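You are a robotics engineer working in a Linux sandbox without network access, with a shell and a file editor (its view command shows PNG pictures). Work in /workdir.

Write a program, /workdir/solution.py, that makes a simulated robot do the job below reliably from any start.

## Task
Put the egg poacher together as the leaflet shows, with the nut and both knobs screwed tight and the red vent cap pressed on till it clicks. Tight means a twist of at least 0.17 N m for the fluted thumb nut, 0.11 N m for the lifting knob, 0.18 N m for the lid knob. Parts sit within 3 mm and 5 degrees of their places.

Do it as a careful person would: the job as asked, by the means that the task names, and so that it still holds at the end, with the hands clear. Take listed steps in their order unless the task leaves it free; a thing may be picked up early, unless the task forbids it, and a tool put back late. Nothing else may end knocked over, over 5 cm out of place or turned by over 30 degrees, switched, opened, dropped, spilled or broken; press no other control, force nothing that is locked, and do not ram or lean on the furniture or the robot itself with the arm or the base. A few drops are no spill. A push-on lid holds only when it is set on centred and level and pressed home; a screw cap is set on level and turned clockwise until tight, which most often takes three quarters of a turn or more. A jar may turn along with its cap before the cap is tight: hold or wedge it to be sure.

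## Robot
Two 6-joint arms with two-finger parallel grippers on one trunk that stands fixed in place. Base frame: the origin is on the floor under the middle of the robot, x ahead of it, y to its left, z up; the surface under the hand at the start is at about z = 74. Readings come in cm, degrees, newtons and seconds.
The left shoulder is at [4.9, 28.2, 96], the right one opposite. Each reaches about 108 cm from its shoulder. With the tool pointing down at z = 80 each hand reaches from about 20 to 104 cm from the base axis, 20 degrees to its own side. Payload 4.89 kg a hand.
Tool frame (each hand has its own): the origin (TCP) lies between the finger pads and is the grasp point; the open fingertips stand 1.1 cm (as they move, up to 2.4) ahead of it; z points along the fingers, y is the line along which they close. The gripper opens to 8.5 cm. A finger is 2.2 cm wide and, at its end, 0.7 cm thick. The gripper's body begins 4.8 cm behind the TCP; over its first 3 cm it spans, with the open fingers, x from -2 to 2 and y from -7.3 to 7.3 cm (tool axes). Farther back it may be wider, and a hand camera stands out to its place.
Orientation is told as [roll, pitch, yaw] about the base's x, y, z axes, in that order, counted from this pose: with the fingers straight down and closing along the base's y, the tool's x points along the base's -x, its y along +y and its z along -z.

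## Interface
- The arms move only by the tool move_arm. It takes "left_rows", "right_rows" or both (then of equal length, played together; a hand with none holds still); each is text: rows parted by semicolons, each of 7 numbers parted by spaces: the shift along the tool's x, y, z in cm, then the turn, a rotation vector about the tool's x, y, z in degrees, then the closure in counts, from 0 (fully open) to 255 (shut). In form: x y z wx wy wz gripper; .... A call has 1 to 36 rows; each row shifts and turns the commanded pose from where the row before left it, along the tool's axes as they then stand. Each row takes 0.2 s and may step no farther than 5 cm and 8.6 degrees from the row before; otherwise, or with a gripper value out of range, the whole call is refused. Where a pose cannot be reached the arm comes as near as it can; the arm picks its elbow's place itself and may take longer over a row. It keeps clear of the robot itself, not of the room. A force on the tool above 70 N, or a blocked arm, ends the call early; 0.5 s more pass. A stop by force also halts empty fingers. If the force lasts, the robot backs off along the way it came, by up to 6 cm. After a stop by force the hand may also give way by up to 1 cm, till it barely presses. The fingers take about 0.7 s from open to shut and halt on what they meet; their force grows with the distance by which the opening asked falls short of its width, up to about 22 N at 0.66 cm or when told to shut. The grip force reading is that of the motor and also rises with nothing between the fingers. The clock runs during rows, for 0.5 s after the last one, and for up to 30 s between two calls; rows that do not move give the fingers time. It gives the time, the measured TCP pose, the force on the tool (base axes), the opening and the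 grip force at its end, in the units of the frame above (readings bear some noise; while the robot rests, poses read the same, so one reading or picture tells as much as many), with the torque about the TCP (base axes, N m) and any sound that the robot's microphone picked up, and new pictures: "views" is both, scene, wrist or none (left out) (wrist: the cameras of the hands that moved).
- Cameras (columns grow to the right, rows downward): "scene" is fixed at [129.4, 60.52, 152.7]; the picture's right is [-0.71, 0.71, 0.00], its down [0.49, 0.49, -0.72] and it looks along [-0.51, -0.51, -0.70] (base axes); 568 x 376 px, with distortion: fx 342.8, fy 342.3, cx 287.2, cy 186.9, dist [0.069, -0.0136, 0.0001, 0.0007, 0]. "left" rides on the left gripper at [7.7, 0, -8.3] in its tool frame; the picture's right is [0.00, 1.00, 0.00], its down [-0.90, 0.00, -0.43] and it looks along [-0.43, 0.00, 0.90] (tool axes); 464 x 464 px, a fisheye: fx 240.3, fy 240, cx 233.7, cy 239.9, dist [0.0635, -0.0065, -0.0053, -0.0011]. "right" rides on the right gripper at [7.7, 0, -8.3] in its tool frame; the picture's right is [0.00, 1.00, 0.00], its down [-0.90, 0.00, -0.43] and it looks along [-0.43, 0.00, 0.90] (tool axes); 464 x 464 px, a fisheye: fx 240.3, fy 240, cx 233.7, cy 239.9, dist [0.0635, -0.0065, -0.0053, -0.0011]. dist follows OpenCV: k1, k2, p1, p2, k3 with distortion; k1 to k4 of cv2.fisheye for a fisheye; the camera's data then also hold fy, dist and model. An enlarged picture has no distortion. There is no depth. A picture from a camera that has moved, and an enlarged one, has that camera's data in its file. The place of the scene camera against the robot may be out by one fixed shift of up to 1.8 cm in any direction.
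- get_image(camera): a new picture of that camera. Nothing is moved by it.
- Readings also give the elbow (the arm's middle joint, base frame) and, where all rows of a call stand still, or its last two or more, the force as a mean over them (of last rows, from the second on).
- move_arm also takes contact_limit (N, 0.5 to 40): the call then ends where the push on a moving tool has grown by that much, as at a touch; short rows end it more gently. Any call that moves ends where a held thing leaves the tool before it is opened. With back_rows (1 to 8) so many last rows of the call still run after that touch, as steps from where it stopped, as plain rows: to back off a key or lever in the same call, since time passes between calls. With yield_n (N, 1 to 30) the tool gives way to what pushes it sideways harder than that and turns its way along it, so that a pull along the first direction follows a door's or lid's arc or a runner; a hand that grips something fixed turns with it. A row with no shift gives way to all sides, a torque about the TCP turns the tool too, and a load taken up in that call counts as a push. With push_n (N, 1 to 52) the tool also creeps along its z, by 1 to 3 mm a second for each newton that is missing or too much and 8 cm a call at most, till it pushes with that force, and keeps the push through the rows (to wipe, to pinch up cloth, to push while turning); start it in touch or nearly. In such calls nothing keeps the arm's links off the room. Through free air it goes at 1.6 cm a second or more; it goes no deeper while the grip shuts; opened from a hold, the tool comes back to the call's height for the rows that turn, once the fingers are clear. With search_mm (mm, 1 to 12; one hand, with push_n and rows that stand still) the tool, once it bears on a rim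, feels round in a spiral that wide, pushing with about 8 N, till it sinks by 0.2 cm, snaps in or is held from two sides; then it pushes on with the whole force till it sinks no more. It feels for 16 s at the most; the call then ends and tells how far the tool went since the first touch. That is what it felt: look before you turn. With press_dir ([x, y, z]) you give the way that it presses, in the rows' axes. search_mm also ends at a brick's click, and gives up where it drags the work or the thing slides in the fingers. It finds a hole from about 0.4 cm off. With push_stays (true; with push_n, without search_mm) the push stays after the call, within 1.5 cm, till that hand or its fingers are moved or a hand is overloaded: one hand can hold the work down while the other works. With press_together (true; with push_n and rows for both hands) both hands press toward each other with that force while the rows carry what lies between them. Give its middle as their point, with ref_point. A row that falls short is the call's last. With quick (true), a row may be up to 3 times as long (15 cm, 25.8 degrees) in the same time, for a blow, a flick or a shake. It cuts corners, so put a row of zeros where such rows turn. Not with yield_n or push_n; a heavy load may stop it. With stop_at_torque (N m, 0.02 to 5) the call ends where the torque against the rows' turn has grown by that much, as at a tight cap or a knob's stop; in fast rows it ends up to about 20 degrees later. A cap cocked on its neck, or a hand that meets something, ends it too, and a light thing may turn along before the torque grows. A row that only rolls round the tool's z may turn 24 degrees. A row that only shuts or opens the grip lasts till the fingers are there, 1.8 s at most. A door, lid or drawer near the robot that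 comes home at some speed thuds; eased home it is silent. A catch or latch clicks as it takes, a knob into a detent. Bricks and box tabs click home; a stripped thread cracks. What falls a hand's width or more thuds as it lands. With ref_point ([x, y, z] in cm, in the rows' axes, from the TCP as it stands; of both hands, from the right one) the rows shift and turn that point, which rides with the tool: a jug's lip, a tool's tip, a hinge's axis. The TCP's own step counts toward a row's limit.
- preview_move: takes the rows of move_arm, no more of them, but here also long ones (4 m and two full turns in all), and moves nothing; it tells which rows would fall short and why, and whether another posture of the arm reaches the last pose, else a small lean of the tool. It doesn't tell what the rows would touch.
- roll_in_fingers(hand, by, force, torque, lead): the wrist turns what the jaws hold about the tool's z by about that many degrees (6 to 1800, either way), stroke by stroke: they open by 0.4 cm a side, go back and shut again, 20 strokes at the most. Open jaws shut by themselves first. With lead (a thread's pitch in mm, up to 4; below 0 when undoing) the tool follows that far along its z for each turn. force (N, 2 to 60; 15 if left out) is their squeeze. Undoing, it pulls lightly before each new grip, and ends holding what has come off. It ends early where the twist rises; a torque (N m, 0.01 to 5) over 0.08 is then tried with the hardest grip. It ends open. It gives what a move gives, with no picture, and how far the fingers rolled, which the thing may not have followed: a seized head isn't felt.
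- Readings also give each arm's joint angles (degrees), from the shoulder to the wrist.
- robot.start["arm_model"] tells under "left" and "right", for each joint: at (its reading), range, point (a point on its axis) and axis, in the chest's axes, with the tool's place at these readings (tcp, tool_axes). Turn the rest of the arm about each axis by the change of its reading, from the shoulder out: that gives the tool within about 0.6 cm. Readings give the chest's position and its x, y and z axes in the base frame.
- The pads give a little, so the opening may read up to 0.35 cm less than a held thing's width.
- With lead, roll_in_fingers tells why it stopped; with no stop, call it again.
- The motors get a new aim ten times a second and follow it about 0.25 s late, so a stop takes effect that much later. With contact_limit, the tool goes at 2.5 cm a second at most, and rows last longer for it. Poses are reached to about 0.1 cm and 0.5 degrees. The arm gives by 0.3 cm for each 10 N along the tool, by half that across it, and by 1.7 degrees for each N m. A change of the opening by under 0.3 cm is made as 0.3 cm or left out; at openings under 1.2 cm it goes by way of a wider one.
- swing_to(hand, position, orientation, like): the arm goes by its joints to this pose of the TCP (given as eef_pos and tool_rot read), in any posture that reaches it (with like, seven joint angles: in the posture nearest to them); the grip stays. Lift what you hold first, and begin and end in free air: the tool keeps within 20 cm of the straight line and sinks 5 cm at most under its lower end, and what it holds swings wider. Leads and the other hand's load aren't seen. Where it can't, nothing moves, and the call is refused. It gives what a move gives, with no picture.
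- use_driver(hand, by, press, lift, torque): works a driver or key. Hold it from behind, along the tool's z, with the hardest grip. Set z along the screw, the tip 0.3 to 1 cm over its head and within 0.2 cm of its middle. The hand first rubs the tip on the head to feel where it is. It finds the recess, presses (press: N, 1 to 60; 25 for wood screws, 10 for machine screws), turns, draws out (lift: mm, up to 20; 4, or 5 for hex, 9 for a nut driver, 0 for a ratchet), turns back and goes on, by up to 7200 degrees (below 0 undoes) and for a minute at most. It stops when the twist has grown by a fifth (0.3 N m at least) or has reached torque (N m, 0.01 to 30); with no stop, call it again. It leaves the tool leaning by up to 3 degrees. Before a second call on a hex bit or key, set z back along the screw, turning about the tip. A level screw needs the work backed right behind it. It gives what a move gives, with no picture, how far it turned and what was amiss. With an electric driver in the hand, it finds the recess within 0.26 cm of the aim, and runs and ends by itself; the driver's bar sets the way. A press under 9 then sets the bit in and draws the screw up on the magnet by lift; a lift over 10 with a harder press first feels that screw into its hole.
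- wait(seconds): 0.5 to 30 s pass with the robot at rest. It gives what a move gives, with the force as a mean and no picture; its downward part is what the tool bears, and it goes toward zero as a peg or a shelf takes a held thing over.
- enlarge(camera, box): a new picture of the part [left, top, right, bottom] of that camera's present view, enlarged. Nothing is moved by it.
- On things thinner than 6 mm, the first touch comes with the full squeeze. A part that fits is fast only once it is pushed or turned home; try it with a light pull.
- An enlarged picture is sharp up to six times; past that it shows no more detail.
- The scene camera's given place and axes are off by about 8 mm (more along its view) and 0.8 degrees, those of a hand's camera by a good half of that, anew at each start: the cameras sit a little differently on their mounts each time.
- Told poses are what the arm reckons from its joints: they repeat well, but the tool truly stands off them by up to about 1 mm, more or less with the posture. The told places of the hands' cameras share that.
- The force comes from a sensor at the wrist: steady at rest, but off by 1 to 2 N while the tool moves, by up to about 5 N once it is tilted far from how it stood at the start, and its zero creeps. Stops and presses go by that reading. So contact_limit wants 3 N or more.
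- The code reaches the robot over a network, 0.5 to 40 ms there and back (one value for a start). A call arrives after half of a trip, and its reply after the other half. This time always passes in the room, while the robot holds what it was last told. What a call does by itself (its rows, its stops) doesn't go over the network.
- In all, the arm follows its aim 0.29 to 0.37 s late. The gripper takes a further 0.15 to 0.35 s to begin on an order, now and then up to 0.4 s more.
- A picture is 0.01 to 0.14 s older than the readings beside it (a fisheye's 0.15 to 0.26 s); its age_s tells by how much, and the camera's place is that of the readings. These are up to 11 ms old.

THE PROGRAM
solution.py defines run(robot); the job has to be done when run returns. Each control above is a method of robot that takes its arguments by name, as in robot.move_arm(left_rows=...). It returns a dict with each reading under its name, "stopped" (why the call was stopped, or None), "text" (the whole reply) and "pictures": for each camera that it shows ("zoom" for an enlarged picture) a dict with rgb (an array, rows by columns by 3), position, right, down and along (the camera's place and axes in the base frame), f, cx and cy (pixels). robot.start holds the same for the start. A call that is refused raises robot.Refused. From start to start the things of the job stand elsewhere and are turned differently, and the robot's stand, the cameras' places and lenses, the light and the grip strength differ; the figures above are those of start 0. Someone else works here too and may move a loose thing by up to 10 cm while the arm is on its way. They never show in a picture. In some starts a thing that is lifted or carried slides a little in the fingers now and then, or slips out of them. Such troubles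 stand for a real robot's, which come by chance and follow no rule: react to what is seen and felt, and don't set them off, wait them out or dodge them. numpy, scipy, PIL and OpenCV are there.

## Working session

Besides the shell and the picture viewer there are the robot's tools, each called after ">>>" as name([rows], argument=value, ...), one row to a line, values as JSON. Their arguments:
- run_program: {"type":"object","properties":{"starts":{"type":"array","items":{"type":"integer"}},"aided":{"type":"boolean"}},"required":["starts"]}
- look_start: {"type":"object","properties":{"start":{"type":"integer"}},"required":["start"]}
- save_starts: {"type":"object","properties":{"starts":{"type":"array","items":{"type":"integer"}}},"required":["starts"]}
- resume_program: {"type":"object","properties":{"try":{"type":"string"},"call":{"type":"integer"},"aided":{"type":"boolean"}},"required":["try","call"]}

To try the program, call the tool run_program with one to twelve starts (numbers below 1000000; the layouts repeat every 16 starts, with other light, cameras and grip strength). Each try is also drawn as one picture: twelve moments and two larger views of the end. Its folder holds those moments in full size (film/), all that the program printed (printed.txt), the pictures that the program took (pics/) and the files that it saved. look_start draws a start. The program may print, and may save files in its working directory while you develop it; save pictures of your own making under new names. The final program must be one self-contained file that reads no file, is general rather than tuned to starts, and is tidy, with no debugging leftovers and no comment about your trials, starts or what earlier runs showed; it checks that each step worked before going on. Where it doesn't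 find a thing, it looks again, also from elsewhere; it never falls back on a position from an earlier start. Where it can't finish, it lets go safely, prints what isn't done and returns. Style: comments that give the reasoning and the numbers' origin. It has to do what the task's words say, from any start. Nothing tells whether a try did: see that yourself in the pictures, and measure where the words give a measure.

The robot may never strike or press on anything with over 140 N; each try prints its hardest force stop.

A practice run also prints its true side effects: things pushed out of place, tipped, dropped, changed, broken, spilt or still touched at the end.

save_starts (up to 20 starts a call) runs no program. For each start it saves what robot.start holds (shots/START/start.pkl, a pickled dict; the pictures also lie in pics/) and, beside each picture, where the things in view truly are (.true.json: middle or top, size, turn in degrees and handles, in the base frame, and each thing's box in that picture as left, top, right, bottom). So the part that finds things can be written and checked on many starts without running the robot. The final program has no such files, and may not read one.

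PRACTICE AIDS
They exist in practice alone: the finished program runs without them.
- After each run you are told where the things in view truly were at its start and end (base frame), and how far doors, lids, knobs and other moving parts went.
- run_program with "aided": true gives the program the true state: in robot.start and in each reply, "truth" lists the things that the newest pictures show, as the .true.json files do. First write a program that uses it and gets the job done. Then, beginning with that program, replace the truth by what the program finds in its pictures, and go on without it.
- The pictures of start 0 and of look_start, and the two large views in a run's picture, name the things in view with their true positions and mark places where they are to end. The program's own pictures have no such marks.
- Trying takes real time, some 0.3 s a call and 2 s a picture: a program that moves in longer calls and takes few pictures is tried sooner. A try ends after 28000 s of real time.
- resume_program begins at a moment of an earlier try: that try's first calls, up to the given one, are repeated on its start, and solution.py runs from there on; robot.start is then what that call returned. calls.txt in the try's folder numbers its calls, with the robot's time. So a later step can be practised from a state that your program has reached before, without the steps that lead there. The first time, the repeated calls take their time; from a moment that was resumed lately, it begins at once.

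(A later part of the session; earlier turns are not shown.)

```bash
cd /workdir; cat src/30_view.py src/35_find.py
```

```text
# ----------------------------------------------------------------------------
# Pictures, and fitting a shape's edges to them
# ----------------------------------------------------------------------------

def sample(image, uv):
    """The image's values at these pixels; uv is rows x columns x 2."""
    return cv2.remap(image, uv.astype(np.float32), None, cv2.INTER_LINEAR, borderMode=cv2.BORDER_REPLICATE)


# An edge counts fully from this step in tone over two pixels; grain stays under half of it.
EDGE = 0.12


def edge_field(tones, blur):
    """Each pixel's edge as a vector at twice the angle of its normal, so that
    it does not matter which side is the brighter. It is 1 long on the crest
    of any clear edge, however strong, and falls off beside it."""
    tones = cv2.GaussianBlur(tones, (0, 0), blur)
    du, dv = (cv2.Sobel(tones, -1, k, 1 - k, scale=blur / 8) for k in (1, 0))
    field = cv2.merge([(du * du - dv * dv).sum(2), 2 * (du * dv).sum(2)])
    power = np.hypot(field[..., 0], field[..., 1]) + 1e-9
    crest = cv2.dilate(power, np.ones((2 * math.ceil(1.5 * blur) + 1,) * 2, np.uint8))
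    return field * (np.tanh(crest * (2 / EDGE) ** 2) / np.sqrt(power * crest))[..., None]


def doubled(normals):
    u, v = normals.T
    return np.c_[u * u - v * v, 2 * u * v]


class View:
    """A picture with its camera. mount corrects the told place of the camera;
    blinds are (solid, pose) pairs that stand in front of it."""

    def __init__(self, picture, mount=np.eye(4), blinds=()):
        self.lens = {k: v for k, v in picture.items() if k != "rgb"}
        self.rgb = picture["rgb"]
        self.told = shift(*picture["position"])
        u, _, vt = np.linalg.svd(np.c_[picture["right"], picture["down"], picture["along"]])
        self.told[:3, :3] = u @ vt
        self.pose = self.told @ mount
        self.blinds = list(blinds)

    def pixels(self, points, pose=None):
        x, y, z = np.moveaxis(apply(inv(self.pose if pose is None else pose), points), -1, 0)
        lens = self.lens
        k = lens.get("dist")
        if lens.get("model") == "fisheye":
            r = np.hypot(x, y) + 1e-9
            angle = np.minimum(np.arctan2(r, z), 1.4)
            scale = angle * np.polyval([*k[::-1], 1], angle ** 2) / r
            a, b = x * scale, y * scale
        else:
            a, b = x / np.maximum(z, 1e-3), y / np.maximum(z, 1e-3)
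            if k is not None:
                r2 = np.minimum(a * a + b * b, 2.0)
                scale = np.polyval([k[4], k[1], k[0], 1], r2)
                a, b = (a * scale + 2 * k[2] * a * b + k[3] * (r2 + 2 * a * a),
                        b * scale + 2 * k[3] * a * b + k[2] * (r2 + 2 * b * b))
        return np.stack([lens["cx"] + lens["f"] * a, lens["cy"] + lens.get("fy", lens["f"]) * b], -1)

    def inside(self, uv, border=4):
        h, w = self.rgb.shape[:2]
        ok = (uv.min(-1) > border) & (uv[..., 0] < w - 1 - border) & (uv[..., 1] < h - 1 - border)
        if self.lens.get("model") == "fisheye":      # its corners are black
            ok &= np.hypot(uv[..., 0] - self.lens["cx"], uv[..., 1] - self.lens["cy"]) < 0.55 * w
        return ok

    def unhidden(self, points):
        seen = np.ones(len(points), bool)
        for solid, pose in self.blinds:
            back = inv(pose)
            seen[seen] = ~solid.hides(apply(back, points[seen]), apply(back, self.pose[:3, 3]), 0.12)
        return seen

    def pixel_size(self, point):
        return np.linalg.norm(point - self.pose[:3, 3]) / self.lens["f"]

    @cached_property
    def tones(self):
        """Brightness, redness and yellowness as logarithms, so that neither
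        exposure nor colour cast changes an edge's strength. The two colours
        count more, because wood grain and shadows are mostly brightness."""
        r, g, b = cv2.split(np.log(cv2.GaussianBlur(self.rgb.astype(np.float32), (0, 0), 0.7) + 25))
        return cv2.merge([(r + g + b) / 3, 1.5 * (r - g), 1.0 * (g - b)])

    def outline(self, shape, pose, count):
        """Up to count visible edge points of a part: in its own frame, as
        pixels, and the normals there."""
        eye = apply(inv(pose), self.pose[:3, 3])
        size = self.pixel_size(apply(pose, shape.middle))
        points, along = shape.edge_points(eye, min(2 * size, shape.radius / 12))
        shown = (points[:, 2] > shape.floor) | (tilt_of(pose) > 45)
        keep = np.nonzero(shown & self.inside(self.pixels(apply(pose, points))))[0]
        keep = keep[::len(keep) // (3 * count) + 1]
        keep = keep[shape.unhidden(points[keep], eye)]
        keep = keep[self.unhidden(apply(pose, points[keep]))]
        keep = keep[::len(keep) // count + 1]
        points, along = points[keep], along[keep]
        uv = self.pixels(apply(pose, points))
        way = self.pixels(apply(pose, points + 0.01 * along)) - uv
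        length = np.linalg.norm(way, axis=1)
        seen = length > 0.003 / size      # not seen end-on
        return points[seen], uv[seen], way[seen, ::-1] * [1, -1] / length[seen, None]

    def edges_near(self, uv, normals, reach):
        """Per point: how far along its normal the best edge lies, and its strength."""
        steps = np.arange(-reach - 1.5, reach + 1.6, 0.5)
        line = uv[:, None] + steps[None, :, None] * normals[:, None]
        beside = normals[:, None, ::-1] * [1, -1]
        tones = sum(sample(self.tones, line + k * beside) for k in (-2, -1, 0, 1, 2)) / 5
        step = np.linalg.norm(tones[:, 4:] - tones[:, :-4], axis=2)
        mid, before, after = step[:, 1:-1], step[:, :-2], step[:, 2:]
        at = steps[3:-3]
        merit = np.sqrt(mid) * np.exp(-0.5 * (at / (0.7 * reach)) ** 2) * ((mid >= before) & (mid > after))
        i, k = np.arange(len(uv)), merit.argmax(1)
        a, b, c = before[i, k], mid[i, k], after[i, k]
        offset = at[k] + 0.25 * np.clip((a - c) / np.minimum(a - 2 * b + c, -1e-6), -1, 1)
        return offset, b * (merit[i, k] > 0)


# The ways in which a pose may stray when a part is fitted: each column is a
# shift and turn in the part's frame, one sigma long. The last is about its axis.
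UPRIGHT = np.diag([2, 2, 0, 0, 0, 10.0])
ANY_HEIGHT = np.diag([2, 2, 1, 0, 0, 10.0])
ANY_POSE = np.diag([0.5, 0.5, 0.5, 2.5, 2.5, 5])
# Until the nut holds it, the handle droops by 3 degrees over the bracket's end.
DROOPING = np.c_[[0, 0, 0.2, 0, 3, 0], UPRIGHT]


def on_the_level(pose):
    """UPRIGHT for a part in any attitude: it slides and turns on the level plane."""
    return np.kron(np.eye(2), pose[:3, :3].T) @ UPRIGHT


def ranked(shape, views, poses, span, grain, count=160, plane=np.eye(2, 3)):
    """Slides each pose by up to span cm over a plane, in steps of grain, to
    where its outline best meets the pictures' edges. The best come first."""
    axis = np.arange(-math.ceil(span / grain), math.ceil(span / grain) + 1) * grain
    moves = np.array([(a, b) for a in axis for b in axis if math.hypot(a, b) <= span + grain / 2]) @ plane
    scores = np.zeros((len(poses), len(moves)))
    for view in views:
        field = edge_field(view.tones, max(1.0, 0.7 * grain / view.pixel_size(apply(poses[0], shape.middle))))
        for k, pose in enumerate(poses):
            points, _, normals = view.outline(shape, pose, count)
            if len(points):
                moved = view.pixels(apply(pose, points)[None] + moves[:, None])
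                met = np.maximum((sample(field, moved) * doubled(normals)).sum(2), 0) - 0.1
                scores[k] += (met * view.inside(moved)).sum(1) / max(len(points), count / 2)
    return [shift(*moves[scores[k].argmax()]) @ poses[k] for k in np.argsort(-scores.max(1), kind="stable")]


def search(shape, views, poses, span, grain, count=160):
    return ranked(shape, views, poses, span, grain, count)[0]


def edge_terms(shape, view, pose, reach, count=500):
    """One picture's share in a fit: how far each edge lies from the outline
    (pixels), its weight, and how that changes with the part's and with the
    camera's pose."""
    points, uv, normals = view.outline(shape, pose, count)
    if len(points) < 8:
        return np.zeros(0), np.zeros(0), np.zeros((0, 6)), np.zeros((0, 6))
    offset, strength = view.edges_near(uv, normals, reach)
    placed, probes = apply(pose, points), [nudge(d) for d in np.eye(6) * 0.01]
    by_part = [((view.pixels(apply(pose @ d, points)) - uv) * normals).sum(1) / 0.01 for d in probes]
    by_camera = [((view.pixels(placed, view.pose @ d) - uv) * normals).sum(1) / 0.01 for d in probes]
    return offset, np.clip(2 * strength / EDGE - 0.6, 0, 1), np.array(by_part).T, np.array(by_camera).T


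def robust_step(offset, weight, slopes, reach, strayed):
    """A Gauss-Newton step, in sigmas, that ignores stray edges and keeps near the prior."""
    step = np.zeros(len(strayed))
    for share in (0.8, 0.5, 0.3, 0.25, 0.25):
        # Neighbouring points share their errors, so each counts as 1.5 px uncertain.
        w = weight / (1 + ((offset - slopes @ step) / (share * reach)) ** 2) ** 2 / 1.5 ** 2
        step = np.linalg.solve(slopes.T @ (slopes * w[:, None]) + np.eye(len(step)), slopes.T @ (w * offset) - strayed)
    return step


def fit(shape, views, pose, leeway=UPRIGHT, reaches=(8, 5, 3.5, 2.5, 2.5)):
    """Refines a pose; also gives the share of the outline that lies on edges."""
    first, strayed = pose, np.zeros(leeway.shape[1])
    for reach in reaches:
        offset, weight, slopes, _ = map(np.concatenate, zip(*(edge_terms(shape, v, pose, reach) for v in views)))
        if len(offset) < 20:
            return first, 0.0
        # The shape's own errors do not average out: a picture is worth some 40 points.
        step = robust_step(offset, weight * min(1, 40 * len(views) / len(offset)), slopes @ leeway, reach, strayed)
        pose, strayed = pose @ nudge(leeway @ step), strayed + step
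    return pose, float(np.mean(weight * (abs(offset - slopes @ leeway @ step) < 1.3)))


def agreement(shape, views, pose):
    """The share of the outline that lies on edges, with the pose as it is."""
    return fit(shape, views, pose, 0 * UPRIGHT, [2.5])[1]


def evidence(shape, views, pose):
    """The length of outline that lies on edges, less the length that doesn't, and
    their share: of two poses that both fit, this prefers the one that explains more.
    The bore counts threefold, since it alone tells a part's foot from its top."""
    met, weights = [np.zeros(1)], [np.ones(1)]
    for view in views:
        # Views from different postures disagree by up to a millimetre.
        points, uv, normals = view.outline(shape, fit(shape, [view], pose, np.eye(6, 3) * 0.1, (5, 3))[0], 9999)
        if len(points):
            offset, strength = view.edges_near(uv, normals, 2.5)
            met.append(np.clip(2 * strength / EDGE - 0.6, 0, 1) * (abs(offset) < 1.5))
            weights.append(1 + 2 * (np.hypot(points[:, 0], points[:, 1]) < 0.6))
    met, weights = np.concatenate(met), np.concatenate(weights)
    return float(weights @ (2 * met - 1)), float(met.mean())


def near_and_far(view, pose, distances=(0, -0.8, 0.8, -1.6, 1.6, -2.4, 2.4)):
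    """The pose moved along the line of sight; if not told, by as much as a
    camera may be out along its view before it is calibrated."""
    way = pose[:3, 3] - view.pose[:3, 3]
    return [shift(*(way * far / np.linalg.norm(way))) @ pose for far in distances]


def fit_mount(shape, views, pose):
    """Finds the camera's error on its mount from several views of one part
    that stood still. Gives the mount, the part's pose and the share on edges."""
    # The stated errors of a hand camera, which are larger along its view.
    sigma = np.r_[ANY_HEIGHT.diagonal(), 0.5, 0.5, 1.5, 0.6, 0.6, 0.6]
    # Each view is first fitted alone, since the error moves it by many pixels.
    own = [fit(shape, [v], search(shape, [v], near_and_far(v, pose), 2.0, 0.1), ANY_POSE) for v in views]
    seen = [inv(v.pose) @ p for v, (p, _) in zip(views, own)]
    mount, strayed = np.eye(4), np.zeros(12)
    for _ in range(4):
        rows = []
        for view, local in zip(views, seen):
            trial = copy.copy(view)
            trial.pose = view.told @ mount
            points, uv, normals = view.outline(shape, view.pose @ local, 200)
            now = trial.pixels(apply(pose, points))
            moved = [trial.pixels(apply(pose @ nudge(d), points)) for d in np.eye(6) * 0.01]
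            moved += [trial.pixels(apply(pose, points), trial.pose @ nudge(d)) for d in np.eye(6) * 0.01]
            slopes = np.array([((m - now) * normals).sum(1) / 0.01 for m in moved]).T
            rows.append((((uv - now) * normals).sum(1), slopes))
        offset, slopes = map(np.concatenate, zip(*rows))
        step = robust_step(offset, np.ones(len(offset)), slopes * sigma, 200, strayed)
        pose, mount, strayed = pose @ nudge((step * sigma)[:6]), mount @ nudge((step * sigma)[6:]), strayed + step
    for reach in (7, 5, 4, 3):
        for view in views:
            view.pose = view.told @ mount
        offset, weight, a, b = map(np.concatenate, zip(*(edge_terms(shape, v, pose, reach) for v in views)))
        step = robust_step(offset, weight, np.c_[a, b] * sigma, reach, strayed)
        pose, mount, strayed = pose @ nudge((step * sigma)[:6]), mount @ nudge((step * sigma)[6:]), strayed + step
    for view in views:
        view.pose = view.told @ mount
    return mount, pose, float(np.mean(weight * (abs(offset) < 1.5)))


# ----------------------------------------------------------------------------
# Finding parts: first by colour and size from above, then by their edges
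# ----------------------------------------------------------------------------

# Redness and yellowness against those of the wooden table, as View.tones measures them.
HUES = {"table": (0, 0), "grey": (-0.31, -0.12), "yellow": (-0.12, 0.37), "blue": (-0.74, -0.45), "red": (0.82, -0.09)}
HUE_OF = {CUP: "yellow", LIFTING_KNOB: "blue", CAP: "red"}
CELL = 0.3               # cm; the side of a square of the map from above
GRAIN = 0.15             # the wood is up to this much lighter or darker than its mean, as a logarithm
WIDEST_LOOK = 48         # degrees from straight down; farther out the parts' sides hide their tops

Sighting = namedtuple("Sighting", "score kind pose")


def about_middle(kind, angle):
    """The turn of a part on the spot: about its axis, or the handle's middle."""
    x = kind.shape.middle[0] if kind is HANDLE else 0
    return level(x, 0, 0, angle) @ shift(-x)


@lru_cache(maxsize=None)
def stencils(kind):
    """A part's widest level from above: its height, and for each turn that
    matters the turn, the cells that the part covers and a band around them."""
    top = kind.shape.solids[0].corners[:, 2].max()
    solids = [s for s in kind.shape.solids if abs(s.corners[:, 2].max() - top) < 0.1]
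    half = math.ceil((kind.shape.radius + 2) / CELL)
    angles = {HANDLE: range(0, 180, 6), TRIVET: range(0, 120, 6), PLATE: range(0, 90, 10)}.get(kind, [0])
    result = []
    for angle in angles:
        pose = shift(-kind.shape.middle[0] * (kind is HANDLE)) @ about_middle(kind, angle)
        cover = np.zeros((2 * half + 1,) * 2, np.uint8)
        for solid in solids:
            corners = np.rint(apply(pose, solid.corners)[:, :2] / CELL * 0.97).astype(np.int32) + half
            cv2.fillConvexPoly(cover, cv2.convexHull(corners), 1)
        for x, y, _, radius in HOLE_DISCS * (kind is PLATE):
            middle = np.rint(apply(pose, (x, y, 0))[:2] / CELL).astype(int) + half
            cv2.circle(cover, middle, round(radius / CELL), 0, -1)
        away = cv2.distanceTransform(1 - cover, cv2.DIST_L2, 3) * CELL
        band = (away > 0.5) & (away < 1.4)
        result.append((pose, (cover / cover.sum()).astype(np.float32), (band / band.sum()).astype(np.float32)))
    return top, result


class HueMap:
    """A picture's colours, sorted into the known hues and redrawn from above.
    What the known parts cover is left out."""

    def __init__(self, view, table, known=()):
        self.view, self.table = view, table
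        self.free = np.ones(view.rgb.shape[:2], np.float32)
        for solid, pose in view.blinds + [(solid, part.pose) for part in known for solid in part.kind.shape.solids]:
            corners = view.pixels(apply(pose, solid.corners))
            if view.inside(corners).any():
                outline = cv2.convexHull(corners.astype(np.int32))
                cv2.fillConvexPoly(self.free, outline, 0)
                cv2.polylines(self.free, [outline], True, 0, 5 if known else 1)
        reach = (view.pose[2, 3] - table) * math.tan(math.radians(WIDEST_LOOK))
        self.xs, self.ys = (np.arange(c - reach, c + reach, CELL) for c in view.pose[:2, 3])
        tones, inside, free = self.redrawn(0)
        # The table is the reddest of the large things in view.
        colours = tones[inside & free, 1:]
        self.wood = np.median(colours[colours[:, 0] > np.percentile(colours[:, 0], 35)], 0)

    def redrawn(self, height):
        """For each cell of the level at this height: its tones, whether it is in the picture, and whether free."""
        x, y = np.meshgrid(self.xs, self.ys)
        uv = self.view.pixels(np.stack([x, y, np.full(x.shape, self.table + height)], -1))
        return sample(self.view.tones, uv), self.view.inside(uv), sample(self.free, uv) > 0.9

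    def patches(self, kind, height, fallen):
        """The cells that may show this part, and those that may lie around it."""
        tones, inside, free = self.redrawn(height)
        nearest = np.argmin([np.linalg.norm(tones[..., 1:] - self.wood - hue, axis=2) for hue in HUES.values()], 0)
        own, table = ((nearest == list(HUES).index(name)) & inside & free
                      for name in (HUE_OF.get(kind, "grey"), "table"))
        if not fallen:
            return own, table
        if kind in HUE_OF:
            return own, ~own
        if not kind.girth:
            return own, table | inside & ~free
        # Chrome mirrors the wood, and the table's gloss is grey too. But a small
        # part stands out from what is around it by more than the grain does.
        brightness = (40 * tones[..., 0]).astype(np.uint8)
        odd = np.clip(cv2.absdiff(brightness, cv2.medianBlur(brightness, 25)) / 40 / GRAIN - 1, 0, 1) * free
        return odd * inside, (1 - odd) * inside

    def sightings(self, kind, count, fallen=False):
        """The likeliest places of a part: its own hue with table all round it.
        A fallen one may also lie beside other parts or, if it is coloured, on them."""
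        height, turns = stencils(kind)
        own, around = np.float32(self.patches(kind, height, fallen))
        scores = np.array([cv2.filter2D(own, -1, cover, borderType=cv2.BORDER_CONSTANT)
                           * cv2.filter2D(around, -1, band, borderType=cv2.BORDER_CONSTANT)
                           for _, cover, band in turns])
        best, found = scores.max(0), []
        for _ in range(count):
            row, col = np.unravel_index(best.argmax(), best.shape)
            pose = shift(self.xs[col], self.ys[row], self.table) @ turns[scores[:, row, col].argmax()][0]
            found.append(Sighting(float(best[row, col]), kind, pose))
            cv2.circle(best, (int(col), int(row)), round(max(1.5 * kind.shape.radius, 3) / CELL), 0, -1)
        return found


def locate(kind, views, pose, span, sweep=0.0, leeway=UPRIGHT):
    """Fits a part that lies within span cm and sweep degrees of pose."""
    shape, leeway = kind.shape, leeway if kind.period or tilt_of(pose) > 45 else leeway[:, :-1]
    grain = max(span / 14, shape.radius / 45)
    # Long or three-armed things meet no edge until their turn is nearly right.
    turns = np.arange(-12, 13, 3) if sweep and kind in (HANDLE, TRIVET, PLATE, HANDLED_PAN, FILLED_PLATE) else [0]
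    found = search(shape, views, [pose @ about_middle(kind, a) for a in turns], span, grain)
    # Where little of the part shows, the search may be misled by what stands around it.
    searched, kept = fit(shape, views, found, leeway), fit(shape, views, pose, leeway)
    pose, share = searched if searched[1] > kept[1] + 0.03 else kept
    if grain > 0.15:         # so coarse a search may have laid one edge of a rim on the other
        finer = fit(shape, views, search(shape, views, [pose], 0.45, 0.05), leeway, (3, 2.5))
        pose, share = finer if finer[1] > share else (pose, share)
    if not (sweep > 12 and kind.period):
        return pose, share
    if kind is HANDLE:      # only its holes tell its two ends apart
        turned = [pose @ about_middle(kind, 180)] * (sweep >= 180)
    else:
        half = min(sweep, kind.period / 2)
        sectors = np.array_split(np.linspace(-half, half, math.ceil(half) + 1), math.ceil(half / 20))
        fine = shape.radius / 70
        turned = [search(kind.marks, views, [pose @ turn(z=a) for a in sector], fine, fine, 80) for sector in sectors]
    fits = [(pose, share)] + [fit(shape, views, p, leeway) for p in turned]
    return max(fits, key=lambda result: result[1] + agreement(kind.marks, views, result[0]))


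def identify(kind, view, pose):
    """Fits a sighting in a picture whose camera may be uncalibrated."""
    pose = search(kind.shape, [view], near_and_far(view, pose), 1.5, max(0.1, kind.shape.radius / 45), 80)
    return locate(kind, [view], pose, 0.8, 180, ANY_HEIGHT)


def attitudes(kind):
    """The turns about its middle in which a part may land. A wide one falls flat
    or onto something; a small one may lie any way up, and its spin hardly shows."""
    tilts = range(0, 181, 30) if kind.girth else (0, 15, 30, 45)
    spins = [0] if kind.girth or kind is LID else range(0, min(kind.period, 180), 6)
    turns = []
    for tilt, spin in itertools.product(tilts, spins):
        for way in np.linspace(0, 2 * np.pi, max(1, round(16 * math.sin(math.radians(tilt)))), endpoint=False):
            tipped = kind.shape.about_middle(tilt * math.cos(way), tilt * math.sin(way))
            turns.append(tipped @ kind.shape.about_middle(z=spin))
    return turns


def coarse_grain(kind):
    return float(np.clip(kind.shape.radius / 8, 0.15, 0.5))


def guesses(kind, views, middle, span, floor):
    """The attitudes and places near middle that best match the pictures; upright is
    always among them. floor is the level on which the part rests, or None if not known."""
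    poses = [shift(*middle - kind.shape.middle) @ attitude for attitude in attitudes(kind)]
    if floor is not None:
        poses = [kind.shape.resting(pose, floor) for pose in poses]
    found = ranked(kind.whole, views, poses, span, coarse_grain(kind), 80)
    return found[:6 if kind.girth else 3] + [min(found, key=lambda pose: round(tilt_of(pose)))]


def climb(kind, views, pose, far=0.0):
    """Fits a part in any attitude: finds its distance from the first camera to within
    far cm, and then follows the edges uphill in ever smaller steps of height and turn."""
    shape, grain = kind.whole, coarse_grain(kind)
    poses = near_and_far(views[0], pose, np.arange(-far, far + 0.1, 2 * grain))
    pose = search(shape, views, poses, 2 * grain, grain, 80)
    for step in np.maximum(grain * np.array([1, 1, 0.7, 0.7, 0.5, 0.3, 0.2]), 0.06):
        turns = np.vstack([np.eye(3), -np.eye(3)]) * math.degrees(1.5 * step / shape.radius)
        poses = [raised(pose, z) for z in (0, step, -step)] + [pose @ shape.about_middle(*t) for t in turns]
        pose = search(shape, views, poses, 2 * step, step, 80)
    return fit(shape, views, pose, ANY_POSE)


def find_leaflet(views, table):
    """The leaflet stands between the arms and faces away from the robot."""
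    poses = [level(x, y, table, yaw) for x in range(30, 85, 12) for y in range(-24, 37, 12) for yaw in (-6, 0, 6)]
    pose = search(LEAFLET.shape, views, poses, 9, 1.0, 60)
    return search(LEAFLET.shape, views, [pose @ turn(z=a) for a in range(-6, 7)], 2, 0.4)
```

```bash
cd /workdir; cat src/40_arm.py src/45_hand.py src/70_fit.py
```

```text
# ----------------------------------------------------------------------------
# An arm's reach and bulk
# ----------------------------------------------------------------------------

UP = np.array([0.0, 0.0, 1.0])
PAD_BALLS = 24


@lru_cache(maxsize=64)
def hand_balls(opening):
    """Balls (x, y, z, radius) that fill the gripper, by its stated sizes. The
    pads come first, and the last four are its body and camera."""
    tip, y = tip_ahead(opening), opening / 2
    pads = [(x, s * (y + 0.35), tip - z, 0.36)
            for s in (1, -1) for x in (-0.78, -0.26, 0.26, 0.78) for z in (0.34, 0.9, 1.5)]
    finger = [(x, y + 0.75, tip - z, 0.65) for x in (-0.45, 0.45) for z in (1.6, 2.4, 3.2)]
    finger += [(x, y + 1.5, tip - 4.8, 1.4) for x in (-0.6, 0.6)] + [(0, y / 2 + 3.4, -4.9, 1.9), (0, 4.6, -7.2, 2.2)]
    body = [(0, 0, -8.7, 3.9), (0, 0, -12, 4.3), (8.2, 0, -9.5, 2.3), (5.5, 0, -11, 1.5)]
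    return np.array(pads + [(x, s * y, z, r) for s in (1, -1) for x, y, z, r in finger] + body)


@lru_cache(maxsize=64)
def hand_solids(opening):
    """What the gripper hides of its own camera's view."""
    tip, y = tip_ahead(opening), opening / 2
    pad = block(-1.1, 1.1, y, y + 0.7, tip - 3.75, tip)
    back = np.vstack([block(-0.9, 0.9, y + 0.6, y + 1.4, tip - 1.0, tip - 0.8),
                      block(-1.3, 1.3, y, y + 1.7, tip - 4.8, tip - 3.8)])
    link = np.vstack([block(-1.9, 1.9, y + 0.1, y + 3.1, tip - 4.0, tip - 3.9), block(-2, 2, 0.6, 6.8, -8, -7)])
    body = block(-3.4, 3.4, -4, 4, -12, -4.8)
    return [Solid(s * [1, side, 1]) for s in (pad, back, link) for side in (1, -1)] + [Solid(body)]


class Arm:
    """The elbow-up posture of an arm, solved in closed form. A posture is six
    angles (radians): heading, upper arm from upright, elbow, wrist pitch from
    level, wrist swing, and the tool's roll from the arm's heading."""

    def __init__(self, model, chest):
        points, axes = np.array(model["point"]), np.array(model["axis"])
        self.shoulder = apply(chest, points[0])
        side = (points - points[0]) @ axes[1]
        flat = points - np.outer(side, axes[1])
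        self.inward = np.sign(side[1])
        self.offset = side[5]
        self.upper, self.fore = np.linalg.norm(flat[3] - flat[1]), np.linalg.norm(flat[4] - flat[3])
        self.wrist = abs((points[6] - points[5]) @ axes[5])
        self.spare = 0.0             # cm; grows if the arm touches something after all
        self.length = abs((np.array(model["tcp"]) - points[5]) @ axes[6])

    def solve(self, poses):
        """Postures for these poses, and which of them are within reach."""
        tool_x, tool_z = poses[..., :3, 0], poses[..., :3, 2]
        w = poses[..., :3, 3] - self.length * tool_z - self.shoulder
        out = np.maximum(np.hypot(w[..., 0], w[..., 1]), 20)
        heading = np.arctan2(w[..., 1], w[..., 0]) - np.arcsin(self.offset / out)
        ahead, left = self.plane(heading)
        pitch = np.arctan2(-(tool_z * ahead).sum(-1), -tool_z[..., 2])
        swing = np.arcsin(np.clip((tool_z * left).sum(-1), -1, 1))
        link = np.cos(pitch)[..., None] * ahead - np.sin(pitch)[..., None] * UP
        roll = np.arctan2(-(tool_x * np.cross(link, tool_z)).sum(-1), -(tool_x * link).sum(-1))
        r, z = ((w - self.wrist * link) * ahead).sum(-1), (w - self.wrist * link)[..., 2]
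        cosine = (r * r + z * z - self.upper ** 2 - self.fore ** 2) / (2 * self.upper * self.fore)
        elbow = np.arccos(np.clip(cosine, -1, 1))
        lift = np.arctan2(r, z) - np.arctan2(self.fore * np.sin(elbow), self.upper + self.fore * np.cos(elbow))
        # Well inside the joints' ranges: elbow 2 to 164, roll up to 175 degrees.
        ok = (elbow > math.radians(11)) & (elbow < math.radians(155)) & (abs(roll) < math.radians(166))
        return np.stack([heading, lift, elbow, pitch, swing, roll], -1), ok

    @staticmethod
    def plane(heading):
        c, s = np.cos(heading), np.sin(heading)
        return np.stack([c, s, 0 * c], -1), np.stack([-s, c, 0 * c], -1)

    def links(self, q):
        heading, lift, elbow, pitch, swing, roll = (q[..., k, None] for k in range(6))
        ahead, left = self.plane(heading[..., 0])
        bend = self.shoulder + self.upper * (np.sin(lift) * ahead + np.cos(lift) * UP)
        wrist = bend + self.fore * (np.sin(lift + elbow) * ahead + np.cos(lift + elbow) * UP)
        link = np.cos(pitch) * ahead - np.sin(pitch) * UP
        tool_z = np.sin(swing) * left - np.cos(swing) * np.cross(link, left)
        tool_x = -np.cos(roll) * link - np.sin(roll) * np.cross(link, tool_z)
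        return left, bend, wrist, wrist + self.offset * left + self.wrist * link, tool_x, tool_z

    def poses(self, q):
        *_, head, tool_x, tool_z = self.links(q)
        T = np.zeros(q.shape[:-1] + (4, 4))
        T[..., :3, :] = np.stack([tool_x, np.cross(tool_z, tool_x), tool_z, head + self.length * tool_z], -1)
        T[..., 3, 3] = 1
        return T

    def balls(self, q):
        """Balls that fill the links of this UR5e arm. The housing at the elbow is
        its bulkiest piece, and the one that comes nearest to the leaflet."""
        left, bend, wrist, head, _, tool_z = self.links(q)
        side = self.inward * left
        housing = bend + (self.shoulder - bend) * 3 / self.upper
        # Each run of balls: its two ends, the radii there, and how many.
        runs = [(self.shoulder + 13.9 * side, bend + 13.9 * side, 5.3, 5.3, 18),
                (housing + 10 * side, housing + 17 * side, 8.3, 8.3, 4),
                (bend, bend + 8 * side, 6.9, 6.9, 3),
                (bend + side, wrist + side, 6.3, 4.8, 12),
                (wrist - 1.5 * side, wrist + 13.4 * side, 5, 5, 5),
                (wrist + 13.4 * side, head, 5, 5, 4),
                (head - 2 * tool_z, head + 9 * tool_z, 4.8, 4.5, 4)]
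        points = [a + (b - a) * t for a, b, *_, n in runs for t in np.linspace(0, 1, n)]
        return np.stack(points, -2), np.concatenate([np.linspace(*run[2:]) for run in runs]) + self.spare


# ----------------------------------------------------------------------------
# Driving one hand
# ----------------------------------------------------------------------------

ROWS_A_CALL = 36
SHUT = 255
TOUCH = 4.0              # N; the force reading is off by up to 2 N in motion
SHARPEST_BOX = 78        # px; an enlarged picture is sharp up to six times
LEAST_FIELD = 8.0        # cm; a closer view shows more detail than the shapes have
GIVE = np.array([0.015, 0.015, 0.03])    # cm per N across and along an upright tool, as stated


class Trouble(Exception):
    """A step did not work; it may be tried again."""


# A blank or blocked picture leaves a fit nothing to work on, which numpy and OpenCV tell by their own errors.
SETBACKS = (Trouble, ValueError, IndexError, cv2.error)


def straight(start, goal, step, step_angle=6.0):
    """Evenly spaced poses on the straight line from start (left out) to goal."""
    six = six_of(inv(start) @ goal)
    count = math.ceil(max(np.linalg.norm(six[:3]) / step, np.linalg.norm(six[3:]) / step_angle, 1))
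    return [start @ nudge(six * k / count) for k in range(1, count + 1)]


def paced(poses, pace):
    """Picks one pose a row from a finely drawn way: at most pace cm and twice
    as many degrees apart, and slow at ends and bends, where the arm's lag
    would cut the corner."""
    fine = np.array(poses[:1].tolist() + [p for a, b in zip(poses, poses[1:]) for p in straight(a, b, 0.25, 0.5)])
    steps = np.array([six_of(inv(a) @ b) for a, b in zip(fine, fine[1:])])
    length = np.maximum(np.linalg.norm(steps[:, :3], axis=1), np.linalg.norm(steps[:, 3:], axis=1) / 2) + 1e-9
    at = np.r_[0, np.cumsum(length)]
    heading = np.diff(fine[:, :3, 3], axis=0) / length[:, None]
    bends = np.r_[0, at[1:-1][np.linalg.norm(np.diff(heading, axis=0), axis=1) > 0.4], at[-1]]
    picked, k = [], 0
    while k < len(fine) - 1:
        stride = min(pace, 0.7 + 0.45 * abs(bends - at[k]).min())
        k = max(k + 1, np.searchsorted(at, at[k] + stride, "right") - 1)
        picked.append(fine[k])
    return picked


class Hand:
    """An arm with its gripper and camera, and their latest readings."""

    def __init__(self, robot, name):
        self.robot, self.name = robot, name
        chest = shift(*robot.start["chest position"])
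        chest[:3, :3] = np.transpose(robot.start["chest axes"])
        self.arm = Arm(robot.start["arm_model"][name], chest)
        self.read(robot.start)
        self.aim = self.pose         # the commanded pose, from which rows count
        self.first_view = View(robot.start["pictures"][name])
        self.camera = inv(self.pose) @ self.first_view.told
        self.mount = np.eye(4)       # the camera's error, once it is measured
        self.closure = 0
        self.part = self.grip = None
        self.hold = None             # the tool's pose in the held part's frame, as last seen
        self.taken = None            # that pose as it was taken, what a free fit then got wrong, and its share
        self.tare = None             # the free force reading, while the hand works in touch
        self.heard = ""

    def read(self, reply):
        def get(key):
            return np.array(reply[f"{self.name}_{key}"], float)

        self.pose = shift(*get("eef_pos"))
        self.pose[:3, :3] = Rotation.from_euler("xyz", get("tool_rot"), degrees=True).as_matrix() @ TOOL_DOWN[:3, :3]
        self.opening = float(get("opening"))
        self.force, self.torque = get("contact_force"), get("wrist_torque")

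    def call(self, control, **arguments):
        try:
            reply = getattr(self.robot, control)(**arguments)
        except self.robot.Refused as refusal:
            self.aim = self.pose
            raise Trouble(f"a move was refused: {refusal}")
        # After a slip the fingers need a moment to shut and show it.
        self.read(self.robot.wait(seconds=1) if "left the tool" in reply["text"] else reply)
        self.heard += reply["text"]
        if "leant on" in reply["text"]:
            self.arm.spare += 0.7
            reply["stopped"] = reply["stopped"] or "the arm touched something"
        bent = np.zeros(3) if self.tare is None else GIVE * (self.force - self.tare)
        # The arm lands within about 0.05 cm and 0.3 degrees of its aim, by chance;
        # chasing that would double it. A larger difference is no chance.
        off = six_of(inv(self.aim) @ shift(*-bent) @ self.pose)
        lost = bool(reply["stopped"]) or control != "move_arm"
        shares = [1.0 if lost or np.linalg.norm(v) > most else 0.25 for v, most in ((off[:3], 0.11), (off[3:], 0.5))]
        self.aim = self.aim @ nudge(off * np.repeat(shares, 3))
        return reply

    @property
    def posture(self):
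        return self.arm.solve(self.pose)[0]

    @property
    def push(self):
        """How hard the hand presses down."""
        return 0.0 if self.tare is None else self.force[2] - self.tare[2]

    @property
    def held_pose(self):
        return self.pose @ inv(self.hold)

    def play(self, poses, still=0, closures=None, **options):
        """One row for each pose, then some that stand still. Gives the last reply."""
        poses = list(poses) or [self.aim]
        poses += poses[-1:] * still
        closures = closures or [self.closure] * len(poses)
        for first in range(0, len(poses), ROWS_A_CALL):
            rows = []
            for pose, closure in zip(poses[first:first + ROWS_A_CALL], closures[first:]):
                rows.append(" ".join(f"{v:.4f}" for v in six_of(inv(self.aim) @ pose)) + f" {closure}")
                self.aim = pose
            reply = self.call("move_arm", **{f"{self.name}_rows": ";".join(rows)}, **options)
            if reply["stopped"]:
                break
        return reply

    def line(self, goal, step=1.0, **options):
        return self.play(straight(self.aim, goal, step, min(6.0, 4 * step)), **options)

    def settle(self, goal, step=0.6):
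        """Goes straight to a pose near by, as exactly as the arm can."""
        for _ in range(3):
            if self.line(goal, step, still=1)["stopped"]:
                raise Trouble("the hand met something")
            far, angle = gap(self.pose, goal)
            if far < 0.11 and angle < 0.5:
                return

    def set_closure(self, opening):
        self.closure = int(np.clip(round(SHUT * (1 - opening / FULL_OPENING)), 0, SHUT))

    def move_fingers(self, opening):
        """They begin up to 0.75 s late and need 0.7 s for their whole way."""
        self.set_closure(opening)
        return self.play([self.aim], still=4)

    def blinds(self):
        return [(solid, self.pose) for solid in hand_solids(round(self.opening, 1))]

    def picture(self):
        return View(self.robot.get_image(camera=self.name)["pictures"][self.name], self.mount, self.blinds())

    def close_up(self, points, margin=0.5):
        """An enlarged picture of these points, with margin cm around them."""
        view = copy.copy(self.first_view)
        view.pose = self.pose @ self.camera @ self.mount
        size = view.rgb.shape[0]
        uv = np.clip(view.pixels(points), 0, size)
        low, high = uv.min(0), uv.max(0)
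        pixel = view.pixel_size(points.mean(0))
        side = int(np.clip(max(*(high - low + 2 * margin / pixel), LEAST_FIELD / pixel), SHARPEST_BOX, 0.8 * size))
        left, top = (int(v) for v in np.clip((low + high - side) / 2, 0, size - side))
        reply = self.robot.enlarge(camera=self.name, box=[left, top, left + side, top + side])
        return View(reply["pictures"]["zoom"], self.mount, self.blinds())


# ----------------------------------------------------------------------------
# Handling: taking a part, seeing how it lies in the fingers, setting it down
# ----------------------------------------------------------------------------

BEYOND = 0.6             # cm past its goal that a part is lowered if it meets nothing: twice the error of its hold


def in_fingers(hold):
    """How a held part can stray: it slides along the pads and swings about the
    line through them; across them it can only seem to move."""
    x, y, z = hold[:3, :3].T
    swing = np.r_[np.cross(apply(hold, (0, 0, 1)), y) * math.radians(1), y]
    return np.array([np.r_[0.15 * x, 0, 0, 0], np.r_[0.15 * z, 0, 0, 0], 1.5 * swing,
                     np.r_[0.03 * y, 0, 0, 0], np.r_[0, 0, 0, 0.5 * z]]).T


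class Handler(Surveyor):
    def seize(self, part, hand, grip):
        """Grips a part and sees how it lies in the fingers."""
        kind, planned = part.kind, part.pose
        back = planned @ grip.hold @ shift(z=-BACK_OFF)
        sweep = 180 if kind in (CUP, LID, NUT, LIFTING_KNOB) else 10
        part.misses.append((hand, planned @ grip.hold))      # unless all goes well
        if self.screens(part, (back @ hand.camera)[:3, 3])[1] > 0.6 or not part.loose:
            self.travel(hand, back, grip.opening)
            self.measure(hand, part, sweep=sweep)
        else:                # from there it is hidden, so it is measured first from another side
            self.measure(self.go_to_see(part.middle, 18 + kind.shape.radius, part=part), part, sweep=sweep)
            self.travel(hand, back, grip.opening)
        far, angle = gap(planned, part.pose)
        if angle > 35 or (far > 0.5 or angle > 4) and self.table_costs(hand, part, part.pose, [grip])[0] == np.inf:
            raise Trouble(f"the {kind.name} needs another grip")
        self.grasp(hand, part, grip, part.pose @ grip.hold)
        part.misses = []
        # The fingers have centred the part, and turned it if it has flats.
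        views = self.views_of(hand, part, 0.7)
        pose, share = locate(kind, views, part.pose, 0.5, 25 * (kind is PLATE), on_the_level(part.pose))
        if share > LEAST_SHARE:
            part.pose = pose
        hand.part, hand.grip, hand.hold = part, grip, inv(part.pose) @ hand.pose
        pose, share = fit(kind.shape, views, part.pose, in_fingers(hand.hold))
        hand.taken = hand.hold, inv(part.pose) @ pose, share

    def take(self, part, move):
        hand = move.hand
        self.seize(part, hand, move.grip)
        if move.draw is not None:
            hand.line(move.draw @ raised(hand.aim, 0.2), 0.4, contact_limit=2 * TOUCH)
        hand.line(hand.aim @ shift(z=-BACK_OFF), 0.8)
        self.check_hold(hand)

    def grasp(self, hand, part, grip, tool):
        """Comes in along the fingers and shuts them; backs out if they meet anything or nothing."""
        hand.settle(tool @ shift(z=1 - BACK_OFF))
        if not hand.line(tool, 0.5, contact_limit=TOUCH + 2)["stopped"] and gap(hand.pose, tool)[0] < 0.5:
            if gap(hand.pose, tool)[0] > 0.15:
                hand.settle(tool)
            hand.move_fingers(0)
            # The pads give by up to 0.35 cm, and a cup gripped across its rim gives too.
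            if 0.92 * grip.width - 0.35 < hand.opening < grip.width + 0.35:
                return
            hand.move_fingers(grip.opening)
        hand.line(tool @ shift(z=-BACK_OFF), 0.8)
        part.lost = part.loose
        if part.loose:
            self.look_around(tool[:3, 3])
        raise Trouble(f"the {part.kind.name} was not gripped")

    def see_hold(self, hand):
        """Sees how the held part lies now; gives by how much it has slid since it was taken (cm).
        The same fit was made then, so the fit's own error cancels."""
        self.check_hold(hand)
        shape, (hold, bias, first_share) = hand.part.kind.shape, hand.taken
        expected, views = hand.pose @ inv(hold), self.views_of(hand, hand.part, 1.0)
        pose, share = fit(shape, views, expected, in_fingers(hold))
        if share < 0.85 * first_share:
            grain = max(0.1, shape.radius / 45)
            steps = math.degrees(1.3 * grain / shape.radius) * np.arange(-9, 10)
            turned = [hand.pose @ turn(y=swing, z=spin) @ inv(hold)
                      for swing in steps[abs(steps) < 15] for spin in steps[abs(steps) < 5]]
            found = ranked(shape, views, turned, 1.0, grain, 80, hand.pose[:3, [0, 2]].T)[0]
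            searched = fit(shape, views, found, in_fingers(hold))
            pose, share = searched if searched[1] > share + 0.05 else (pose, share)
        if share < 0.55 * first_share:
            return np.inf
        hand.hold = bias @ inv(pose) @ hand.pose
        return np.linalg.norm(apply(hand.held_pose, shape.corners) - apply(expected, shape.corners), axis=1).max()

    def lower(self, hand, goal, height):
        """Lowers the held part from height above goal till it touches; gives the height that is left."""
        above, hand.tare = raised(goal @ hand.hold, height), None
        if not hand.line(above, 0.5, contact_limit=TOUCH + 2)["stopped"]:
            hand.settle(above)
            self.check_hold(hand)
            hand.tare = hand.force
            depth = height + BEYOND
            hand.line(raised(hand.aim, -depth), max(0.1, depth / (ROWS_A_CALL - 1)), contact_limit=TOUCH)
        self.check_hold(hand)
        return hand.held_pose[2, 3] - goal[2, 3]

    def let_go(self, hand, back):
        """Opens without pressing, and draws the hand away to the pose back."""
        hand.part.pose = hand.held_pose
        if hand.push > 3:
            hand.line(raised(hand.aim, -GIVE[2] * (1 - hand.push)))
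        hand.move_fingers(hand.grip.opening)
        hand.part = hand.tare = None
        hand.line(back, 0.8, still=1)

    def touch_down(self, hand, pose):
        """Brings the held part down on the table at pose, by touch. Gives whether it lies as planned."""
        kind, back = hand.part.kind, pose @ hand.hold @ shift(z=-BACK_OFF)
        self.travel(hand, back)
        seen = self.see_hold(hand) < np.inf
        left = self.lower(hand, pose, 1.5)
        # If its hold is not known, an early touch may also be its own hanging edge.
        if left > (1.0 if seen else 1.0 + 0.25 * kind.shape.radius):
            self.blocked.append(apply(pose, kind.shape.corners))
            hand.line(back, 0.5)
            raise Trouble("something lies on the spot")
        return seen and abs(left) < 0.4

    def put_down(self, hand, pose, doubted=False):
        """Sets the held part on the table; a doubted or tilted one is then looked at from all sides."""
        part = hand.part
        part.lost = not self.touch_down(hand, pose) or doubted or tilt_of(pose) > 1
        self.let_go(hand, hand.pose @ shift(z=-BACK_OFF))
        part.pose, part.fallen = level(*part.pose[:2, 3], self.table, yaw_of(part.pose)), False
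        if not part.lost and self.screens(part, (hand.pose @ hand.camera)[:3, 3])[1] > 0.6:
            self.measure(hand, part, sweep=10)

    def park(self, hand, doubted=True):
        """Sets what the hand holds on a free spot near by."""
        hand.part.pose = hand.held_pose
        move = self.stand(hand.part, [Move(0, hand, hand.grip._replace(hold=hand.hold), None)])
        self.put_down(hand, move.goal, doubted)

    def stand_up(self, part):
        part.lost = True         # if no grip is found, it is looked at anew
        move = self.stand(part, self.takes(part))
        part.lost = False
        self.take(part, move)
        self.put_down(move.hand, move.goal, True)

    def empty(self, hand):
        self.check_hold(hand)
        if hand.part and hand.part.base:      # it may be on its thread
            self.let_go(hand, raised(hand.pose, BACK_OFF))
        elif hand.part:
            self.park(hand)

    def put_right(self):
        """Empties the hands, looks for what was missed, and stands up what has fallen."""
        for hand in self.hands:
            self.empty(hand)
        if any(part.lost and not part.loose for part in self.parts):
            self.find_pan_again()
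        for _ in range(6):
            for part in self.parts:
                if part.lost:
                    self.find_again(part)
            fallen = [part for part in self.parts if part.fallen]
            if not fallen:
                return
            self.stand_up(fallen[0])
        raise Trouble(f"the {fallen[0].kind.name} can't be stood up")
```

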